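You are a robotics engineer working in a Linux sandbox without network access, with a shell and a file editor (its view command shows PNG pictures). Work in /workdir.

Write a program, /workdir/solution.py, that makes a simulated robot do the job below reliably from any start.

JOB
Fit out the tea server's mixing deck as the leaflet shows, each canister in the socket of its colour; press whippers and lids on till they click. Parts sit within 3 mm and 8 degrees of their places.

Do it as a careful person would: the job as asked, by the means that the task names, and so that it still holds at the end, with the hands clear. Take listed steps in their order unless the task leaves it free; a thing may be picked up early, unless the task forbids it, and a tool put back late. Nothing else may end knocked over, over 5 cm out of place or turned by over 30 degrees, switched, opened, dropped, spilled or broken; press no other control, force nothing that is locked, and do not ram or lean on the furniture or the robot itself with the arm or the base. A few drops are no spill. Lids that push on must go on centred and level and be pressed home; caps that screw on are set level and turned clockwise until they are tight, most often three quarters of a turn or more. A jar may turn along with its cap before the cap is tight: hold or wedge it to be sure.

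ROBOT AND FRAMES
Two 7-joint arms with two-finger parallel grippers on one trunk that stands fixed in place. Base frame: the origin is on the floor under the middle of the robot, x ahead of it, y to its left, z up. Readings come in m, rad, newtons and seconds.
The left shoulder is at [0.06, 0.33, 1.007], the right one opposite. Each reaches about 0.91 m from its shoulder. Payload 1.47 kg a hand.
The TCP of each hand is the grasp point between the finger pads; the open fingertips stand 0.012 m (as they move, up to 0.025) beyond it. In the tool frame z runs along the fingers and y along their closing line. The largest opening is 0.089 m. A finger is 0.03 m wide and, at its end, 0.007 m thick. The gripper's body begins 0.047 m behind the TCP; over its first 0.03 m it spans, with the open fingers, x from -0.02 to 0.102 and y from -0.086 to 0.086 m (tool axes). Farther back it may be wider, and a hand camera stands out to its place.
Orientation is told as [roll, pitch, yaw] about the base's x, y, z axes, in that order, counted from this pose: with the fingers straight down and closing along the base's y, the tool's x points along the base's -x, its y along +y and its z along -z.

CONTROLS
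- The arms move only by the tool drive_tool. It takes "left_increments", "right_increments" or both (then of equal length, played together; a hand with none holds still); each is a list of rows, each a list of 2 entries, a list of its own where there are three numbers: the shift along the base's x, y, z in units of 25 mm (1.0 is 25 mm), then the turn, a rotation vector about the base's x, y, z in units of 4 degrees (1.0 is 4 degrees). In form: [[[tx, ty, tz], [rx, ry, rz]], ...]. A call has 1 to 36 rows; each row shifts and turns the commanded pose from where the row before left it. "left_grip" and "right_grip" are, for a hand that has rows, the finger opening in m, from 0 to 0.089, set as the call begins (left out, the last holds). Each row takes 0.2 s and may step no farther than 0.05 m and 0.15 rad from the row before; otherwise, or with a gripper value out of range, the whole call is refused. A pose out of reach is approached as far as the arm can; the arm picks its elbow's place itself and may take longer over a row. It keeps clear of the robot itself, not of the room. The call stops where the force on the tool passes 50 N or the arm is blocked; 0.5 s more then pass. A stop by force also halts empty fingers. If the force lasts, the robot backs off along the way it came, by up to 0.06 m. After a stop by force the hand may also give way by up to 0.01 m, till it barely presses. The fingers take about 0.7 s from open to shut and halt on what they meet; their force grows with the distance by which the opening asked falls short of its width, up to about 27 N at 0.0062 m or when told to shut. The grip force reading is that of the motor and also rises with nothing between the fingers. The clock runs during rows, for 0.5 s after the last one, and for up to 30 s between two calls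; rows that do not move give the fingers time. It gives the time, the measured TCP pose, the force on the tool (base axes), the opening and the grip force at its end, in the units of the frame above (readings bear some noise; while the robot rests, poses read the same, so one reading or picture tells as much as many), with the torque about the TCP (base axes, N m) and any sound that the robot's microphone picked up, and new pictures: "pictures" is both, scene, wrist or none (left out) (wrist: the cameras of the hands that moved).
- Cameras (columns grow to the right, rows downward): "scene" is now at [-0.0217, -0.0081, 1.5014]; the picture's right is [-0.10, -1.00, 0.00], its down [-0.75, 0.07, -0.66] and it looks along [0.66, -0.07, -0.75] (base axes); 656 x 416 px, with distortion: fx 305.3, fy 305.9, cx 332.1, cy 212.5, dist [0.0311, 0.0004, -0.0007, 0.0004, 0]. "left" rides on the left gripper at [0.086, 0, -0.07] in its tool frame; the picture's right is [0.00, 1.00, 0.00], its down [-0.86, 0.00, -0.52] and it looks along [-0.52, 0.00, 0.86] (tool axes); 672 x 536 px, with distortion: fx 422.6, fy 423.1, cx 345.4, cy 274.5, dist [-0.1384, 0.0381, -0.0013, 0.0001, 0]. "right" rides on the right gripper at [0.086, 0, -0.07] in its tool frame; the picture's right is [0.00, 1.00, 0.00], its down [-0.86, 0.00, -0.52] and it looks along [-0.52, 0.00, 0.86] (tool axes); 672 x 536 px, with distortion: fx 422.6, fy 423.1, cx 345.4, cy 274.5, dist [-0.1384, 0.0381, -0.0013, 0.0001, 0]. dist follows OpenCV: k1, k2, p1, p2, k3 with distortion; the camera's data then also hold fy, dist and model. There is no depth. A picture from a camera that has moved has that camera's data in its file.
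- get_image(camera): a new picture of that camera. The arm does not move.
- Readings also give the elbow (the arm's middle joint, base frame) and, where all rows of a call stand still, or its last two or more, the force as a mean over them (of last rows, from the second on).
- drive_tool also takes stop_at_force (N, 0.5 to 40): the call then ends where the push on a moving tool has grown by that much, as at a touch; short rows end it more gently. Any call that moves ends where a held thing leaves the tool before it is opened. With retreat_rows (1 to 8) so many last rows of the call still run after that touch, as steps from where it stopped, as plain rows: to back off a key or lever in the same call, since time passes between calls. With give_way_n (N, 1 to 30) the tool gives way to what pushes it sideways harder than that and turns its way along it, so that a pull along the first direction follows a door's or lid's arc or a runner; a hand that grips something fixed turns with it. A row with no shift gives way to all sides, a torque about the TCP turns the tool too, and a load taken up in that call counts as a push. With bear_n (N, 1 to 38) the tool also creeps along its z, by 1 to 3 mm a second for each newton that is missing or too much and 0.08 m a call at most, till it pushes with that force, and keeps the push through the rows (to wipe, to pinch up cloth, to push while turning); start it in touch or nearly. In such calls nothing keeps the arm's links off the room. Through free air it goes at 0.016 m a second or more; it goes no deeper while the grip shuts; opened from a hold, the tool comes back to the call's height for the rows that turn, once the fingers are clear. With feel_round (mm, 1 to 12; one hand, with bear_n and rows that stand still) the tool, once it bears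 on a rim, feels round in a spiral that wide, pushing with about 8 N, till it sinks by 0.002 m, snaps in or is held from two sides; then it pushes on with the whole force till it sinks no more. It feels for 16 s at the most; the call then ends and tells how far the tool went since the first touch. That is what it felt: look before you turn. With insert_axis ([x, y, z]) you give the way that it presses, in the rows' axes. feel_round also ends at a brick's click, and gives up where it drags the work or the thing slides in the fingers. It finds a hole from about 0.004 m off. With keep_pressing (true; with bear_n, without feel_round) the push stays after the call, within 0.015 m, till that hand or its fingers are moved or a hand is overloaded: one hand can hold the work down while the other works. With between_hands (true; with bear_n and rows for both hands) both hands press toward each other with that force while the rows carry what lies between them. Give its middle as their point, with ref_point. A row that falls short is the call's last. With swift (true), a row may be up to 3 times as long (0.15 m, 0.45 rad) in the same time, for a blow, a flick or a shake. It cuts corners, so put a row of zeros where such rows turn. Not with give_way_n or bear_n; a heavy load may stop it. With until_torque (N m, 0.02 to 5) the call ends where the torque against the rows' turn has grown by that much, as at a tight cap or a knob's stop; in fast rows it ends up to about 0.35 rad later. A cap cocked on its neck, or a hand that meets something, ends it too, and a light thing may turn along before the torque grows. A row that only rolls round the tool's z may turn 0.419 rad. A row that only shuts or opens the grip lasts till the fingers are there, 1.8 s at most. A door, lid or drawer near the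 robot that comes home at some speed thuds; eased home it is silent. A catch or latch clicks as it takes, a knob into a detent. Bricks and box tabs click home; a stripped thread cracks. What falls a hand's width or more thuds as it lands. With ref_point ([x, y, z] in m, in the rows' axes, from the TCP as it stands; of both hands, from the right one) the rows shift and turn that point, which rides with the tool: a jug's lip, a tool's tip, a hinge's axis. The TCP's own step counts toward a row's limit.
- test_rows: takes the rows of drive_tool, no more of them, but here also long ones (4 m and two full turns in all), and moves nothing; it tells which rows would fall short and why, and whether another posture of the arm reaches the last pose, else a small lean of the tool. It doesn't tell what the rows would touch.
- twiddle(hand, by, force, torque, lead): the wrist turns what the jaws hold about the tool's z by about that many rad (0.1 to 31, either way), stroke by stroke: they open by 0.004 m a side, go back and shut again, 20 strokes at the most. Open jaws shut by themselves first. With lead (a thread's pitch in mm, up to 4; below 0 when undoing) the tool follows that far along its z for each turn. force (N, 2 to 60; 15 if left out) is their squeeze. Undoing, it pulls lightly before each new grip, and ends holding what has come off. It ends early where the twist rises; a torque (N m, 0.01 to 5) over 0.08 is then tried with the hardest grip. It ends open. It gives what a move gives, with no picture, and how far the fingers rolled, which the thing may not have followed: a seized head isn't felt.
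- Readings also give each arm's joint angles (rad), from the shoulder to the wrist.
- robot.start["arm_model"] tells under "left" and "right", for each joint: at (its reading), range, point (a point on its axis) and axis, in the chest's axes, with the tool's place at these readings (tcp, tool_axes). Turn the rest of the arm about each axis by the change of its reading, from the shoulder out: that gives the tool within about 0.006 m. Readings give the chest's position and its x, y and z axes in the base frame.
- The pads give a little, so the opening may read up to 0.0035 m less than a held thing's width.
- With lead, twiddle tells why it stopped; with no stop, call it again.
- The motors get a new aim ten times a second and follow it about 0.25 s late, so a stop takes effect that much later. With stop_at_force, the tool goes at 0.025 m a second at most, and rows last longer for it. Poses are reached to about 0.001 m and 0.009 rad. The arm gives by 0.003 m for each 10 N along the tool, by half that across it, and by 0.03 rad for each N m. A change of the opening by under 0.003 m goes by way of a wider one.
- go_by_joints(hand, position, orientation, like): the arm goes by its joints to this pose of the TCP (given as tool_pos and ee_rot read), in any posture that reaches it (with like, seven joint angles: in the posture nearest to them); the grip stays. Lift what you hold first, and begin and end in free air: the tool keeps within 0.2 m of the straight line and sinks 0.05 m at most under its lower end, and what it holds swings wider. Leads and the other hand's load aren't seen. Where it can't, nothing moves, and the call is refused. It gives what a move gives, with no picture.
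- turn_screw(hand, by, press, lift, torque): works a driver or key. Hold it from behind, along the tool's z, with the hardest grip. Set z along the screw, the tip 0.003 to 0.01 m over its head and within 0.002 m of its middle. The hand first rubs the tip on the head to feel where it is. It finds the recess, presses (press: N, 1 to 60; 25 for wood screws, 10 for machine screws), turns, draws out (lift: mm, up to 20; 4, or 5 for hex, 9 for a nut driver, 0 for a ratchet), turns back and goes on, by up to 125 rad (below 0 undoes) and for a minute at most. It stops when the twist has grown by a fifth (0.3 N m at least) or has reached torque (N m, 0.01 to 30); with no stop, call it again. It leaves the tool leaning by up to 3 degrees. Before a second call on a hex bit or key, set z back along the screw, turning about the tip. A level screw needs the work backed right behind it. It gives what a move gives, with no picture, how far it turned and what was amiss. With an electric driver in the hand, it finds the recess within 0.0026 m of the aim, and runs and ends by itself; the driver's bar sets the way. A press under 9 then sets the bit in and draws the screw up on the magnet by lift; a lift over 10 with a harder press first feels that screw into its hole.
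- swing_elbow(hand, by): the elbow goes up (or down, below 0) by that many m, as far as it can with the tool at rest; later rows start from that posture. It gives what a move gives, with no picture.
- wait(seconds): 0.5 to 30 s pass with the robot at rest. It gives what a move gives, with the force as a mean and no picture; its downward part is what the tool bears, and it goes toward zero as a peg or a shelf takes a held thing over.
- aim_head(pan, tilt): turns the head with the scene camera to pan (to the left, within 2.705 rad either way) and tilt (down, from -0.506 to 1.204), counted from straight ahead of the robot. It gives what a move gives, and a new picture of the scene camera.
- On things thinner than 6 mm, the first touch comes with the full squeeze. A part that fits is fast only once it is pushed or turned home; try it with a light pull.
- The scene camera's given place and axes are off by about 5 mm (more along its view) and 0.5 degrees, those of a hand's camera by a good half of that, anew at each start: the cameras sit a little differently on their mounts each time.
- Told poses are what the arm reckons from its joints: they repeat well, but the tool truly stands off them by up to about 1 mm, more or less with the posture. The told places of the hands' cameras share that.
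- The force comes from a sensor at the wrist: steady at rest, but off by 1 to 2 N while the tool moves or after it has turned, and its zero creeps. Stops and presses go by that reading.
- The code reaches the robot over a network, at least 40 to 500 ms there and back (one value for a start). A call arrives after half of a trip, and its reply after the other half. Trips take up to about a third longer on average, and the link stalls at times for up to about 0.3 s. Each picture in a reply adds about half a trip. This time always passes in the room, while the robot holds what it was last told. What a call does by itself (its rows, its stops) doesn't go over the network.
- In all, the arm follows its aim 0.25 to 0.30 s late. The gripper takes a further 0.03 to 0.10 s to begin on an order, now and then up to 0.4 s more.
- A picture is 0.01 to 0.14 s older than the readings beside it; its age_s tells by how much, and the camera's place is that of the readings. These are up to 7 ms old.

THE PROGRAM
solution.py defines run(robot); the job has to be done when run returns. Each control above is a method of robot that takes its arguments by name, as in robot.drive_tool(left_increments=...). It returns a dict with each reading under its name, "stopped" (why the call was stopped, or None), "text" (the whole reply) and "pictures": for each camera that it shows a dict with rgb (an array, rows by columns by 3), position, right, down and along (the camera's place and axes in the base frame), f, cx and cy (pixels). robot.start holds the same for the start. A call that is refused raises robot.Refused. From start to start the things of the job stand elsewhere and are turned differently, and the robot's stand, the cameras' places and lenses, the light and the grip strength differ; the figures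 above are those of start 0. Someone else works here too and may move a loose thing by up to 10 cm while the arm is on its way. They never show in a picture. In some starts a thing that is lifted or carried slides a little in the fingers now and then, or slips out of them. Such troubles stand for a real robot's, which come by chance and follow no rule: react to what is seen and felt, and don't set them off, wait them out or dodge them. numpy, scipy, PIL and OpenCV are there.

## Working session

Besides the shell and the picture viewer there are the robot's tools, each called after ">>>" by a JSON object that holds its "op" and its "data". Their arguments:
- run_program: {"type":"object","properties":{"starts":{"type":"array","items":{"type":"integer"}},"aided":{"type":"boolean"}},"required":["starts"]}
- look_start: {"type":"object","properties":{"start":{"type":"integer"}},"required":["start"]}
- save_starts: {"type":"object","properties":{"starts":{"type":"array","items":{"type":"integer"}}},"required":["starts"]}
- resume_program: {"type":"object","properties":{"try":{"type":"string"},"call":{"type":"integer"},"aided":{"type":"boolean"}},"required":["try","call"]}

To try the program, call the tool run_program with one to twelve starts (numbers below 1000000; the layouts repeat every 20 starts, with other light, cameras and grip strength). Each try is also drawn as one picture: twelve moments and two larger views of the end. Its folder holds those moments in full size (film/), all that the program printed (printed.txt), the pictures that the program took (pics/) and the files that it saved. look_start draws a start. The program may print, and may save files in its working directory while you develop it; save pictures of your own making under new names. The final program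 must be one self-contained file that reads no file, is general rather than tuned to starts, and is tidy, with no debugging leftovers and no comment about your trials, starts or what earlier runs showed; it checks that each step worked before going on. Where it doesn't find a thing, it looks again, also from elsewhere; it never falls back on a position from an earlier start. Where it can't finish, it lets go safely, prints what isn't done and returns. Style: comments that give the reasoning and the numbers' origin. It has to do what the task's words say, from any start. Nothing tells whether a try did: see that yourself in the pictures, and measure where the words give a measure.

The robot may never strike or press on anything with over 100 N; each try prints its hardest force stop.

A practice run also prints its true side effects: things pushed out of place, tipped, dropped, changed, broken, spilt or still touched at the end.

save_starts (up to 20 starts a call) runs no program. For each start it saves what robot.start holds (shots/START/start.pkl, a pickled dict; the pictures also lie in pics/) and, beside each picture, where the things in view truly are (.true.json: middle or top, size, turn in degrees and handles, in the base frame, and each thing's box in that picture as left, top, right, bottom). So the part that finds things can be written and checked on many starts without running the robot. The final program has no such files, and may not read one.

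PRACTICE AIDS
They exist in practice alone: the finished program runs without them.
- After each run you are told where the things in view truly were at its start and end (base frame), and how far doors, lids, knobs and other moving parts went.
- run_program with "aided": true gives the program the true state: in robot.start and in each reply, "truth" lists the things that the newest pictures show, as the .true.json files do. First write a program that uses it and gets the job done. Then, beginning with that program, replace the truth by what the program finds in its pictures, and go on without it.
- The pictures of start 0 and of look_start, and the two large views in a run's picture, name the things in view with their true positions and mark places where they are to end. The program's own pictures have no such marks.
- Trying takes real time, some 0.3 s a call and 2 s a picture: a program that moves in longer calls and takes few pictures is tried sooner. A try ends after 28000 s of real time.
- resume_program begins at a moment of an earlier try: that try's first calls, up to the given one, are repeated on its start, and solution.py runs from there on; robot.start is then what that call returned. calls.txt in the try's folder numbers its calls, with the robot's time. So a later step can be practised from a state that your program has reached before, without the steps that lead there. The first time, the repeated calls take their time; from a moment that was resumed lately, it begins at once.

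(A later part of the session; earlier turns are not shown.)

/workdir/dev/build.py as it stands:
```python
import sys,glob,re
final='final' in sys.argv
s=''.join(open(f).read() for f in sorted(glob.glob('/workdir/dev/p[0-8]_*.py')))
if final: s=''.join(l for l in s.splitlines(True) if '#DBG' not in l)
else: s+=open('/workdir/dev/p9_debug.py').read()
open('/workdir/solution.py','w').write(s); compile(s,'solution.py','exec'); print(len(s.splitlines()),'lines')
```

>>> {"op": "run_program", "data": {"starts": [303,304,305,306,307,308]}}

```text
start 303: the program ran to its end; ended at 866 s after 392 calls; force stops 0; side effects: none; picture: runs/025_start303/film.png
truly, at the start (base frame, m): mixing deck middle [0.689, -0.006, 0.77], turned -92.0 degrees; mixing bowl middle [0.562, -0.174, 0.767], turned -92.0 degrees; blue funnel middle [0.655, -0.177, 0.76], turned -92.0 degrees; green canister middle [0.597, 0.247, 0.791], turned -92.0 degrees; mixing bowl middle [0.56, -0.256, 0.767], turned -92.0 degrees; blue funnel middle [0.653, -0.259, 0.76], turned -92.0 degrees; brown canister middle [0.6, 0.329, 0.791], turned -92.0 degrees; mixing bowl middle [0.557, -0.338, 0.767], turned -92.0 degrees; blue funnel middle [0.65, -0.341, 0.76], turned -92.0 degrees; red canister middle [0.594, 0.165, 0.791], turned -92.0 degrees; yellow whipper middle [0.726, -0.179, 0.769], turned -92.0 degrees; canister lid middle [0.73, 0.161, 0.758], turned -92.0 degrees; yellow whipper middle [0.724, -0.261, 0.769], turned -92.0 degrees; canister lid middle [0.732, 0.243, 0.758], turned -92.0 degrees; yellow whipper middle [0.721, -0.343, 0.769], turned -92.0 degrees; canister lid middle [0.735, 0.325, 0.758], turned -92.0 degrees
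truly, at the end (base frame, m): mixing deck middle [0.689, -0.006, 0.77], turned -92.0 degrees; mixing bowl middle [0.646, 0.074, 0.787], turned -92.0 degrees; blue funnel middle [0.655, 0.073, 0.808], turned -94.0 degrees; green canister middle [0.708, 0.071, 0.811], turned -92.0 degrees; mixing bowl middle [0.643, -0.005, 0.787], turned -91.0 degrees; blue funnel middle [0.652, -0.005, 0.808], turned -93.0 degrees; brown canister middle [0.706, -0.006, 0.811], turned -92.0 degrees; mixing bowl middle [0.64, -0.083, 0.787], turned -93.0 degrees; blue funnel middle [0.649, -0.084, 0.808], turned 117.0 degrees; red canister middle [0.704, -0.084, 0.811], turned -92.0 degrees; yellow whipper middle [0.655, 0.073, 0.795], turned -92.0 degrees; canister lid middle [0.734, 0.07, 0.854], turned -92.0 degrees; yellow whipper middle [0.652, -0.005, 0.795], turned -92.0 degrees; canister lid middle [0.729, -0.085, 0.854], turned -92.0 degrees; yellow whipper middle [0.65, -0.083, 0.795], turned -93.0 degrees; canister lid middle [0.731, -0.007, 0.854], turned -92.0 degrees
Trouble: the whipper slipped out of the right hand
Trouble: the funnel slipped out of the right hand
Trouble: the canister has slid in the fingers
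All parts are fitted.

start 304: the program ran to its end; ended at 871 s after 407 calls; force stops 0; side effects: none; picture: runs/025_start304/film.png
truly, at the start (base frame, m): mixing deck middle [0.685, -0.033, 0.77], turned -89.0 degrees; mixing bowl middle [0.568, -0.208, 0.767], turned -89.0 degrees; blue funnel middle [0.661, -0.206, 0.76], turned -89.0 degrees; green canister middle [0.58, 0.215, 0.791], turned -89.0 degrees; mixing bowl middle [0.569, -0.29, 0.767], turned -89.0 degrees; blue funnel middle [0.662, -0.288, 0.76], turned -89.0 degrees; brown canister middle [0.578, 0.297, 0.791], turned -89.0 degrees; mixing bowl middle [0.571, -0.372, 0.767], turned -89.0 degrees; blue funnel middle [0.664, -0.37, 0.76], turned -89.0 degrees; red canister middle [0.581, 0.133, 0.791], turned -89.0 degrees; yellow whipper middle [0.732, -0.204, 0.769], turned -89.0 degrees; canister lid middle [0.717, 0.135, 0.758], turned -89.0 degrees; yellow whipper middle [0.733, -0.286, 0.769], turned -89.0 degrees; canister lid middle [0.715, 0.217, 0.758], turned -89.0 degrees; yellow whipper middle [0.735, -0.368, 0.769], turned -89.0 degrees; canister lid middle [0.713, 0.299, 0.758], turned -89.0 degrees
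truly, at the end (base frame, m): mixing deck middle [0.685, -0.033, 0.77], turned -89.0 degrees; mixing bowl middle [0.638, 0.044, 0.787], turned -89.0 degrees; blue funnel middle [0.647, 0.044, 0.808], turned -88.0 degrees; green canister middle [0.7, 0.045, 0.811], turned -89.0 degrees; mixing bowl middle [0.64, -0.034, 0.787], turned -89.0 degrees; blue funnel middle [0.649, -0.034, 0.808], turned -101.0 degrees; brown canister middle [0.702, -0.033, 0.811], turned -89.0 degrees; mixing bowl middle [0.641, -0.112, 0.787], turned -88.0 degrees; blue funnel middle [0.651, -0.113, 0.808], turned -88.0 degrees; red canister middle [0.704, -0.111, 0.811], turned -89.0 degrees; yellow whipper middle [0.647, 0.044, 0.795], turned -88.0 degrees; canister lid middle [0.726, 0.046, 0.854], turned -89.0 degrees; yellow whipper middle [0.648, -0.034, 0.795], turned 49.0 degrees; canister lid middle [0.729, -0.111, 0.854], turned -89.0 degrees; yellow whipper middle [0.65, -0.112, 0.795], turned -89.0 degrees; canister lid middle [0.728, -0.032, 0.854], turned -89.0 degrees
Trouble: the whipper slipped out of the right hand
Trouble: the bowl has slid in the fingers
Trouble: the funnel slipped out of the right hand
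All parts are fitted.

start 305: the program ran to its end; ended at 1569 s after 637 calls; force stops 0; side effects: none; picture: runs/025_start305/film.png
truly, at the start (base frame, m): mixing deck middle [0.69, -0.063, 0.77], turned -90.0 degrees; mixing bowl middle [0.569, -0.235, 0.767], turned -90.0 degrees; blue funnel middle [0.662, -0.235, 0.76], turned -90.0 degrees; green canister middle [0.588, 0.187, 0.791], turned -90.0 degrees; mixing bowl middle [0.57, -0.317, 0.767], turned -90.0 degrees; blue funnel middle [0.663, -0.317, 0.76], turned -90.0 degrees; brown canister middle [0.588, 0.269, 0.791], turned -90.0 degrees; mixing bowl middle [0.57, -0.399, 0.767], turned -90.0 degrees; blue funnel middle [0.663, -0.399, 0.76], turned -90.0 degrees; red canister middle [0.589, 0.105, 0.791], turned -90.0 degrees; yellow whipper middle [0.733, -0.235, 0.769], turned -90.0 degrees; canister lid middle [0.724, 0.105, 0.758], turned -90.0 degrees; yellow whipper middle [0.734, -0.317, 0.769], turned -90.0 degrees; canister lid middle [0.724, 0.187, 0.758], turned -90.0 degrees; yellow whipper middle [0.734, -0.399, 0.769], turned -90.0 degrees; canister lid middle [0.724, 0.269, 0.758], turned -90.0 degrees
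truly, at the end (base frame, m): mixing deck middle [0.69, -0.063, 0.77], turned -90.0 degrees; mixing bowl middle [0.644, 0.015, 0.787], turned -91.0 degrees; blue funnel middle [0.654, 0.015, 0.808], turned -90.0 degrees; green canister middle [0.707, 0.015, 0.811], turned -90.0 degrees; mixing bowl middle [0.644, -0.063, 0.787], turned -90.0 degrees; blue funnel middle [0.653, -0.063, 0.808], turned -89.0 degrees; brown canister middle [0.707, -0.062, 0.811], turned -90.0 degrees; mixing bowl middle [0.644, -0.141, 0.787], turned -89.0 degrees; blue funnel middle [0.653, -0.141, 0.808], turned -112.0 degrees; red canister middle [0.707, -0.141, 0.811], turned -90.0 degrees; yellow whipper middle [0.653, -0.063, 0.795], turned 89.0 degrees; canister lid middle [0.732, 0.015, 0.854], turned -90.0 degrees; yellow whipper middle [0.653, 0.015, 0.795], turned -90.0 degrees; canister lid middle [0.733, -0.141, 0.854], turned -90.0 degrees; yellow whipper middle [0.653, -0.141, 0.795], turned -90.0 degrees; canister lid middle [0.732, -0.062, 0.854], turned -90.0 degrees
Trouble: the bowl is no longer where it was
Trouble: the whipper slipped out of the right hand
Trouble: the bowl has slid in the fingers
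Trouble: the bowl slipped out of the right hand
Trouble: the whipper slipped out of the right hand
Trouble: the canister has slid in the fingers
Trouble: the lid slipped out of the left hand
All parts are fitted.

start 306: the program ran to its end; ended at 1053 s after 402 calls; force stops 0; side effects: none; picture: runs/025_start306/film.png
truly, at the start (base frame, m): mixing deck middle [0.69, -0.053, 0.77], turned -91.0 degrees; mixing bowl middle [0.565, -0.222, 0.767], turned -91.0 degrees; blue funnel middle [0.658, -0.224, 0.76], turned -91.0 degrees; green canister middle [0.594, 0.2, 0.791], turned -91.0 degrees; mixing bowl middle [0.563, -0.304, 0.767], turned -91.0 degrees; blue funnel middle [0.656, -0.306, 0.76], turned -91.0 degrees; brown canister middle [0.596, 0.281, 0.791], turned -91.0 degrees; mixing bowl middle [0.562, -0.386, 0.767], turned -91.0 degrees; blue funnel middle [0.655, -0.388, 0.76], turned -91.0 degrees; red canister middle [0.593, 0.118, 0.791], turned -91.0 degrees; yellow whipper middle [0.729, -0.225, 0.769], turned -91.0 degrees; canister lid middle [0.728, 0.115, 0.758], turned -91.0 degrees; yellow whipper middle [0.727, -0.307, 0.769], turned -91.0 degrees; canister lid middle [0.73, 0.197, 0.758], turned -91.0 degrees; yellow whipper middle [0.726, -0.389, 0.769], turned -91.0 degrees; canister lid middle [0.731, 0.279, 0.758], turned -91.0 degrees
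truly, at the end (base frame, m): mixing deck middle [0.69, -0.052, 0.77], turned -91.0 degrees; mixing bowl middle [0.646, 0.027, 0.787], turned -91.0 degrees; blue funnel middle [0.655, 0.026, 0.808], turned -92.0 degrees; green canister middle [0.709, 0.025, 0.811], turned -91.0 degrees; mixing bowl middle [0.645, -0.051, 0.787], turned -91.0 degrees; blue funnel middle [0.652, -0.129, 0.808], turned -92.0 degrees; brown canister middle [0.706, -0.053, 0.811], turned -91.0 degrees; mixing bowl middle [0.643, -0.129, 0.787], turned -92.0 degrees; blue funnel middle [0.655, -0.051, 0.808], turned 88.0 degrees; red canister middle [0.706, -0.131, 0.811], turned -91.0 degrees; yellow whipper middle [0.655, 0.026, 0.795], turned -92.0 degrees; canister lid middle [0.734, 0.024, 0.854], turned -91.0 degrees; yellow whipper middle [0.653, -0.052, 0.795], turned 174.0 degrees; canister lid middle [0.731, -0.132, 0.854], turned -91.0 degrees; yellow whipper middle [0.651, -0.13, 0.795], turned -92.0 degrees; canister lid middle [0.732, -0.053, 0.854], turned -91.0 degrees
Trouble: the whipper slipped out of the right hand
All parts are fitted.

start 307: the program ran to its end; ended at 504 s after 278 calls; force stops 0; side effects: none; picture: runs/025_start307/film.png
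truly, at the start (base frame, m): mixing deck middle [0.689, -0.049, 0.77], turned -90.0 degrees; mixing bowl middle [0.568, -0.221, 0.767], turned -90.0 degrees; blue funnel middle [0.661, -0.221, 0.76], turned -90.0 degrees; green canister middle [0.588, 0.201, 0.791], turned -90.0 degrees; mixing bowl middle [0.568, -0.303, 0.767], turned -90.0 degrees; blue funnel middle [0.661, -0.303, 0.76], turned -90.0 degrees; brown canister middle [0.588, 0.283, 0.791], turned -90.0 degrees; mixing bowl middle [0.568, -0.385, 0.767], turned -90.0 degrees; blue funnel middle [0.661, -0.385, 0.76], turned -90.0 degrees; red canister middle [0.588, 0.119, 0.791], turned -90.0 degrees; yellow whipper middle [0.732, -0.221, 0.769], turned -90.0 degrees; canister lid middle [0.724, 0.119, 0.758], turned -90.0 degrees; yellow whipper middle [0.732, -0.303, 0.769], turned -90.0 degrees; canister lid middle [0.724, 0.201, 0.758], turned -90.0 degrees; yellow whipper middle [0.732, -0.385, 0.769], turned -90.0 degrees; canister lid middle [0.724, 0.283, 0.758], turned -90.0 degrees
truly, at the end (base frame, m): mixing deck middle [0.689, -0.049, 0.77], turned -90.0 degrees; mixing bowl middle [0.643, 0.029, 0.787], turned -90.0 degrees; blue funnel middle [0.653, 0.03, 0.808], turned -90.0 degrees; green canister middle [0.706, 0.03, 0.811], turned -90.0 degrees; mixing bowl middle [0.644, -0.048, 0.787], turned -91.0 degrees; blue funnel middle [0.653, -0.048, 0.808], turned -92.0 degrees; brown canister middle [0.706, -0.048, 0.811], turned -90.0 degrees; mixing bowl middle [0.643, -0.127, 0.787], turned -89.0 degrees; blue funnel middle [0.653, -0.127, 0.808], turned -91.0 degrees; red canister middle [0.706, -0.126, 0.811], turned -90.0 degrees; yellow whipper middle [0.652,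 0.029, 0.795], turned -91.0 degrees; canister lid middle [0.731, 0.03, 0.854], turned -89.0 degrees; yellow whipper middle [0.652, -0.049, 0.795], turned -90.0 degrees; canister lid middle [0.732, -0.126, 0.854], turned -90.0 degrees; yellow whipper middle [0.652, -0.127, 0.795], turned -92.0 degrees; canister lid middle [0.732, -0.048, 0.854], turned -90.0 degrees
Trouble: the bowl is no longer where it was
Trouble: the whipper slipped out of the right hand
All parts are fitted.

start 308: the program ran to its end; ended at 954 s after 409 calls; force stops 0; side effects: none; picture: runs/025_start308/film.png
truly, at the start (base frame, m): mixing deck middle [0.698, -0.043, 0.77], turned -91.0 degrees; mixing bowl middle [0.575, -0.213, 0.767], turned -91.0 degrees; blue funnel middle [0.668, -0.214, 0.76], turned -91.0 degrees; green canister middle [0.601, 0.208, 0.791], turned -91.0 degrees; mixing bowl middle [0.574, -0.295, 0.767], turned -91.0 degrees; blue funnel middle [0.667, -0.296, 0.76], turned -91.0 degrees; brown canister middle [0.602, 0.29, 0.791], turned -91.0 degrees; mixing bowl middle [0.573, -0.377, 0.767], turned -91.0 degrees; blue funnel middle [0.666, -0.378, 0.76], turned -91.0 degrees; red canister middle [0.6, 0.126, 0.791], turned -91.0 degrees; yellow whipper middle [0.739, -0.215, 0.769], turned -91.0 degrees; canister lid middle [0.735, 0.125, 0.758], turned -91.0 degrees; yellow whipper middle [0.738, -0.297, 0.769], turned -91.0 degrees; canister lid middle [0.736, 0.207, 0.758], turned -91.0 degrees; yellow whipper middle [0.737, -0.379, 0.769], turned -91.0 degrees; canister lid middle [0.737, 0.289, 0.758], turned -91.0 degrees
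truly, at the end (base frame, m): mixing deck middle [0.699, -0.043, 0.77], turned -91.0 degrees; mixing bowl middle [0.654, 0.036, 0.787], turned -90.0 degrees; blue funnel middle [0.664, 0.036, 0.808], turned -91.0 degrees; green canister middle [0.716, 0.036, 0.811], turned -91.0 degrees; mixing bowl middle [0.653, -0.042, 0.787], turned -91.0 degrees; blue funnel middle [0.661, -0.121, 0.808], turned -90.0 degrees; brown canister middle [0.716, -0.043, 0.811], turned -91.0 degrees; mixing bowl middle [0.652, -0.121, 0.787], turned -89.0 degrees; blue funnel middle [0.663, -0.043, 0.808], turned 23.0 degrees; red canister middle [0.714, -0.121, 0.811], turned -90.0 degrees; yellow whipper middle [0.663, 0.036, 0.795], turned -91.0 degrees; canister lid middle [0.742, 0.035, 0.854], turned -91.0 degrees; yellow whipper middle [0.662, -0.042, 0.795], turned -92.0 degrees; canister lid middle [0.74, -0.121, 0.854], turned -90.0 degrees; yellow whipper middle [0.661, -0.12, 0.795], turned 41.0 degrees; canister lid middle [0.741, -0.043, 0.854], turned -91.0 degrees
Trouble: the whipper slipped out of the right hand
Trouble: the funnel slipped out of the right hand
All parts are fitted.
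```

```bash
cd /workdir; for s in 304 305; do echo "=== $s"; sed -n '/STAGED/,/== funnel/p' runs/025_start$s/log.txt | grep -E "STAGED|TROUBLE|==|fallen|aside|!!|spin|hold|push" | cut -c1-200 | head -75; done
```

```text
=== 304
 89  182 STAGED whipper 13 15 False
 93  189 TROUBLE the whipper slipped out of the right hand
107  218 fallen whipper 0.89 0.95 81.06 <679.7 -78.7 785.9 y-140.7 l105.1> [683.0 -60.5 780.9]
107  218 == rescue bowl left 5.12 71.00 <649 -34 802 h-10 t10> <561 -214 786 h-0 t15> <562.6 -214.3 754.4 y11.3 l5.0>
112  238 aside <562.6 -214.3 754.4 y11.3 l5.0> <560 -214 788 h-0 t15>
131  281 fallen bowl 0.98 0.87 208.06 <562.5 -213.8 749.2 y11.8 l0.1> [554.1 -215.6 766.3]
131  281 == rescue whipper right 73.45 30.80 <684 -58 808 h-101 t15> <559 -324 793 h0 t30> <574.0 -324.0 766.4 y-90.0 l90.0>
136  318 aside <574.0 -324.0 766.4 y-90.0 l90.0> <559 -324 793 h-0 t30>
151  345 fallen whipper 0.89 0.98 88.02 <570.9 -325.9 766.0 y-31.2 l105.4> [552.5 -327.4 760.9]
151  345 == rescue whipper right 56.66 30.80 <545 -328 780 h5 t15> <756 -284 786 h-0 t0> <777.2 -284.2 766.4 y-90.0 l90.0>
156  369 aside <777.2 -284.2 766.4 y-90.0 l90.0> <756 -284 786 h-1 t0>
171  395 fallen whipper 0.89 0.99 87.32 <776.5 -282.8 764.6 y-43.4 l104.7> [758.0 -281.5 759.7]
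171  395 == rescue whipper right 48.65 30.80 <743 -280 783 h-4 t45> <572 -377 788 h-45 t45> <559.0 -363.5 754.7 y146.6 l15.0>
176  416 aside <559.0 -363.5 754.7 y146.6 l15.0> <573 -377 788 h-45 t45>
191  445 fallen whipper 0.94 0.95 131.31 <558.3 -362.5 749.8 y165.6 l0.1> [558.2 -362.6 768.9]
193  460 == bowl 1 right 0.67 75.00 <561 -214 786 h0 t10> <647 -34 806 h-10 t10>
200  472 hold 0.85 0.68 [0.4 0.4 2.0 -0.1 68.2 -0.1]
200  472 TROUBLE the bowl has slid in the fingers
200  472 aside <764.8 -210.5 751.0 y11.2 l1.0> <766 -210 788 h0 t5>
219  514 fallen bowl 0.95 0.88 199.68 <764.8 -210.5 751.6 y10.5 l0.1> [756.4 -212.1 768.7]
221  542 == bowl 1 right 0.91 75.00 <763 -211 786 h22 t10> <647 -35 806 h12 t10>
228  555 hold 0.86 0.69 [-0.0 0.4 0.4 -1.2 0.6 -0.8]
230  560 push 6 [0.8 0.3 -0.6] [-2.1 -1.4 4.5] []
238  568 == whipper 1 right 1.11 34.80 <556 -362 796 h-3 t10> <647 -35 821 h12 t10>
245  582 hold 0.79 0.63 [-0.4 -0.4 -0.0 -1.4 -0.0 -1.0]
245  582 spin 1.50 0.44
247  588 !! snap stopped in row 11 (right hand): the force on the tool changed by as much as was asked; the commanded pose now lies on the row's line, as far along as the tool g
247  588 push 6 [-0.1 0.6 0.8] [-0.1 -0.1 1.0] ['snap']
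250  590 == whipper 2 right 1.21 34.80 <733 -368 796 h-11 t5> <648 -112 821 h-10 t5>
257  602 hold 0.70 0.58 [0.1 -0.2 -0.1 -0.6 -0.1 -0.2]
257  602 spin 0.00 0.42
259  608 !! snap stopped in row 11 (right hand): the force on the tool changed by as much as was asked; the commanded pose now lies on the row's line, as far along as the tool g
259  608 push 6 [0.3 0.3 1.1] [0.7 -0.5 -0.3] ['snap']
262  610 == funnel 0 right 0.89 61.00 <660 -207 782 h-11 t10> <645 44 830 h-10 t10>
=== 305
 83  173 STAGED whipper 10 15 False
 87  180 TROUBLE the whipper slipped out of the right hand
101  208 fallen whipper 0.56 0.35 0.00 <690 -121 767 h-100 t30> [690.3 -111.5 750.8]
139  289 fallen whipper 0.72 0.07 0.00 <613.6 3.5 722.0 y11.2 l0.2> [613.5 3.4 741.2]
151  327 fallen whipper 0.87 0.90 73.40 <689.5 -111.5 787.6 y54.6 l105.6> [690.5 -130.0 782.4]
151  327 == rescue bowl right 3.85 71.00 <658 -139 803 h11 t10> <568 -281 783 h0 t10> <562.0 -280.9 751.0 y-11.2 l0.0>
156  353 aside <562.0 -280.9 751.0 y-11.2 l0.0> <569 -281 784 h-0 t10>
174  392 fallen bowl 0.96 0.88 200.99 <562.8 -279.7 750.7 y-11.2 l0.3> [554.4 -278.0 767.8]
174  392 == rescue whipper right 60.57 50.00 <690 -119 807 h93 t46> <808 -243 788 h0 t30> <810.7 -242.8 766.9 y-90.0 l90.0>
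179  435 aside <810.7 -242.8 766.9 y-90.0 l90.0> <808 -243 790 h0 t30>
192  461 fallen whipper 0.90 0.97 64.83 <807.6 -242.2 766.6 y-41.0 l104.9> [789.1 -241.7 761.6]
192  461 == rescue whipper right 42.11 30.80 <776 -241 780 h-2 t45> <567 -400 787 h-45 t45> <557.3 -390.7 755.1 y146.6 l15.0>
197  479 aside <557.3 -390.7 755.1 y146.6 l15.0> <567 -400 787 h-45 t45>
212  511 fallen whipper 0.95 0.95 132.16 <556.1 -389.0 751.1 y11.2 l0.2> [556.2 -389.0 770.3]
217  530 == bowl 2 right 0.57 75.00 <561 -279 786 h0 t10> <651 -142 806 h11 t10>
224  542 hold 0.88 0.65 [0.1 -2.1 1.3 0.5 44.9 0.3]
224  542 TROUBLE the bowl has slid in the fingers
224  542 aside <562.8 -278.5 752.9 y3.4 l2.4> <562 -281 789 h15 t10>
243  582 fallen bowl 0.97 0.89 207.58 <563.2 -279.9 750.7 y3.9 l0.2> [554.6 -280.5 767.7]
245  614 == bowl 2 right 0.63 75.00 <561 -280 787 h-7 t15> <650 -140 807 h-11 t15>
251  625 !! None stopped in row 8 (right hand): the held thing left the tool; the commanded pose is now the measured one
251  625 TROUBLE the bowl slipped out of the right hand
267  661 fallen bowl 0.97 0.89 209.96 <569.7 -278.0 750.4 y3.8 l0.1> [561.2 -278.5 767.5]
269  694 == bowl 2 right 0.86 75.00 <569 -278 785 h-7 t5> <651 -141 805 h-11 t5>
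276  706 hold 0.84 0.69 [-0.7 -0.9 -0.3 2.9 1.6 1.0]
278  712 push 6 [0.3 0.4 0.2] [-2.1 0.3 4.7] []
284  718 == whipper 0 right 1.15 34.80 <730 -316 797 h-11 t10> <650 16 822 h-11 t10>
291  734 hold 0.81 0.56 [-0.8 -0.8 -0.5 -1.5 -0.0 -1.1]
291  734 spin 4.50 0.54
293  736 hold 0.79 0.58 [0.3 -0.2 0.3 -0.1 -0.2 -0.1]
293  736 spin -4.50 0.67
295  742 !! snap stopped in row 11 (right hand): the force on the tool changed by as much as was asked; the commanded pose now lies on the row's line, as far along as the tool g
295  742 push 6 [0.1 0.2 0.7] [0.8 1.0 -0.1] ['snap']
298  744 == whipper 1 right 1.10 34.80 <554 -390 797 h-0 t10> <650 -62 822 h-11 t10>
304  757 !! None stopped in row 12 (right hand): the held thing left the tool; the commanded pose is now the measured one
304  757 TROUBLE the whipper slipped out of the right hand
315  773 fallen whipper 0.95 0.96 134.06 <571.8 -337.5 750.9 y11.2 l0.2> [571.9 -337.6 770.0]
319  791 == whipper 1 right 1.14 34.80 <570 -338 797 h22 t10> <650 -63 822 h11 t10>
326  806 hold 0.81 0.62 [-0.3 -1.1 -0.1 0.1 -0.0 0.1]
326  806 spin -22.50 0.45
328  808 hold 0.84 0.62 [-0.5 0.6 -0.2 -0.5 -0.1 -0.4]
328  808 spin 1.50 0.62
330  814 !! snap stopped in row 11 (right hand): the force on the tool changed by as much as was asked; the commanded pose now lies on the row's line, as far along as the tool g
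330  814 push 6 [-0.0 -0.4 1.2] [-0.1 -0.3 0.8] ['snap']
333  816 == whipper 2 right 0.94 34.80 <731 -398 797 h-11 t10> <650 -140 822 h-11 t10>
340  831 hold 0.74 0.60 [-0.1 -0.9 -0.6 -0.5 0.8 -0.3]
340  831 spin 1.50 0.64
342  837 !! snap stopped in row 11 (right hand): the force on the tool changed by as much as was asked; the commanded pose now lies on the row's line, as far along as the tool g
342  837 push 6 [0.2 0.2 1.1] [0.3 -0.2 0.4] ['snap']
345  839 == funnel 0 right 0.89 61.00 <659 -234 782 h-11 t10> <649 15 830 h-11 t10>
371  882 STAGED flip funnel right <658 -404 777 h56 t50> <603 -351 787 h-0 t35> 85.00
376  896 aside <577.7 -351.2 777.8 y-86.7 l85.0> <603 -351 787 h-0 t35>
391  924 fallen funnel 0.91 0.84 98.11 <579.7 -349.2 777.4 y90.1 l90.1> [589.6 -349.3 777.4]
391  924 STAGED flip funnel right <585 -349 797 h-1 t30> <602 -343 779 h30 t40> 160.00
396  949 aside <585 -353 778 h-161 t20> <602 -343 780 h30 t40>
411  978 fallen funnel 0.87 0.91 133.83 <590 -348 770 h-88 t0> [590.1 -347.7 760.4]
411  978 == rescue funnel right 71.87 71.00 <586 -353 776 h58 t50> <603 -351 787 h-0 t35> <597.6 -351.2 779.5 y-97.4 l95.0>
416 1005 aside <597.6 -351.2 779.5 y-97.4 l95.0> <604 -351 787 h-0 t35>
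431 1034 fallen funnel 0.86 0.81 81.09 <599.2 -350.4 777.3 y-89.6 l90.1> [589.3 -350.4 777.2]
431 1034 == rescue funnel right 35.96 71.00 <585 -350 796 h-0 t30> <602 -343 779 h30 t40> <590.7 -349.5 758.9 y-138.0 l20.0>
439 1064 aside <590.7 -349.5 758.9 y-138.0 l20.0> <603 -343 780 h30 t40>
454 1093 fallen funnel 0.99 0.90 175.95 <591.0 -348.3 750.9 y62.6 l0.3> [591.1 -348.3 760.8]
456 1110 == funnel 2 right 0.76 75.00 <589 -348 782 h6 t10> <650 -140 830 h-11 t10>
```

```bash
cd /workdir/dev && cp old/p9_keep.py p9_debug.py && python3 build.py final && cp ../solution.py old/final_b.py && awk 'length>120' ../solution.py | wc -l; grep -nE "DBG|note\(|STATE|pickle|open\(|keep_look|stage\(|flip\(" ../solution.py; md5sum ../solution.py
```

```text
1916 lines
0
aab817ed9b0a6d01df62c0a4ee494928  ../solution.py
```

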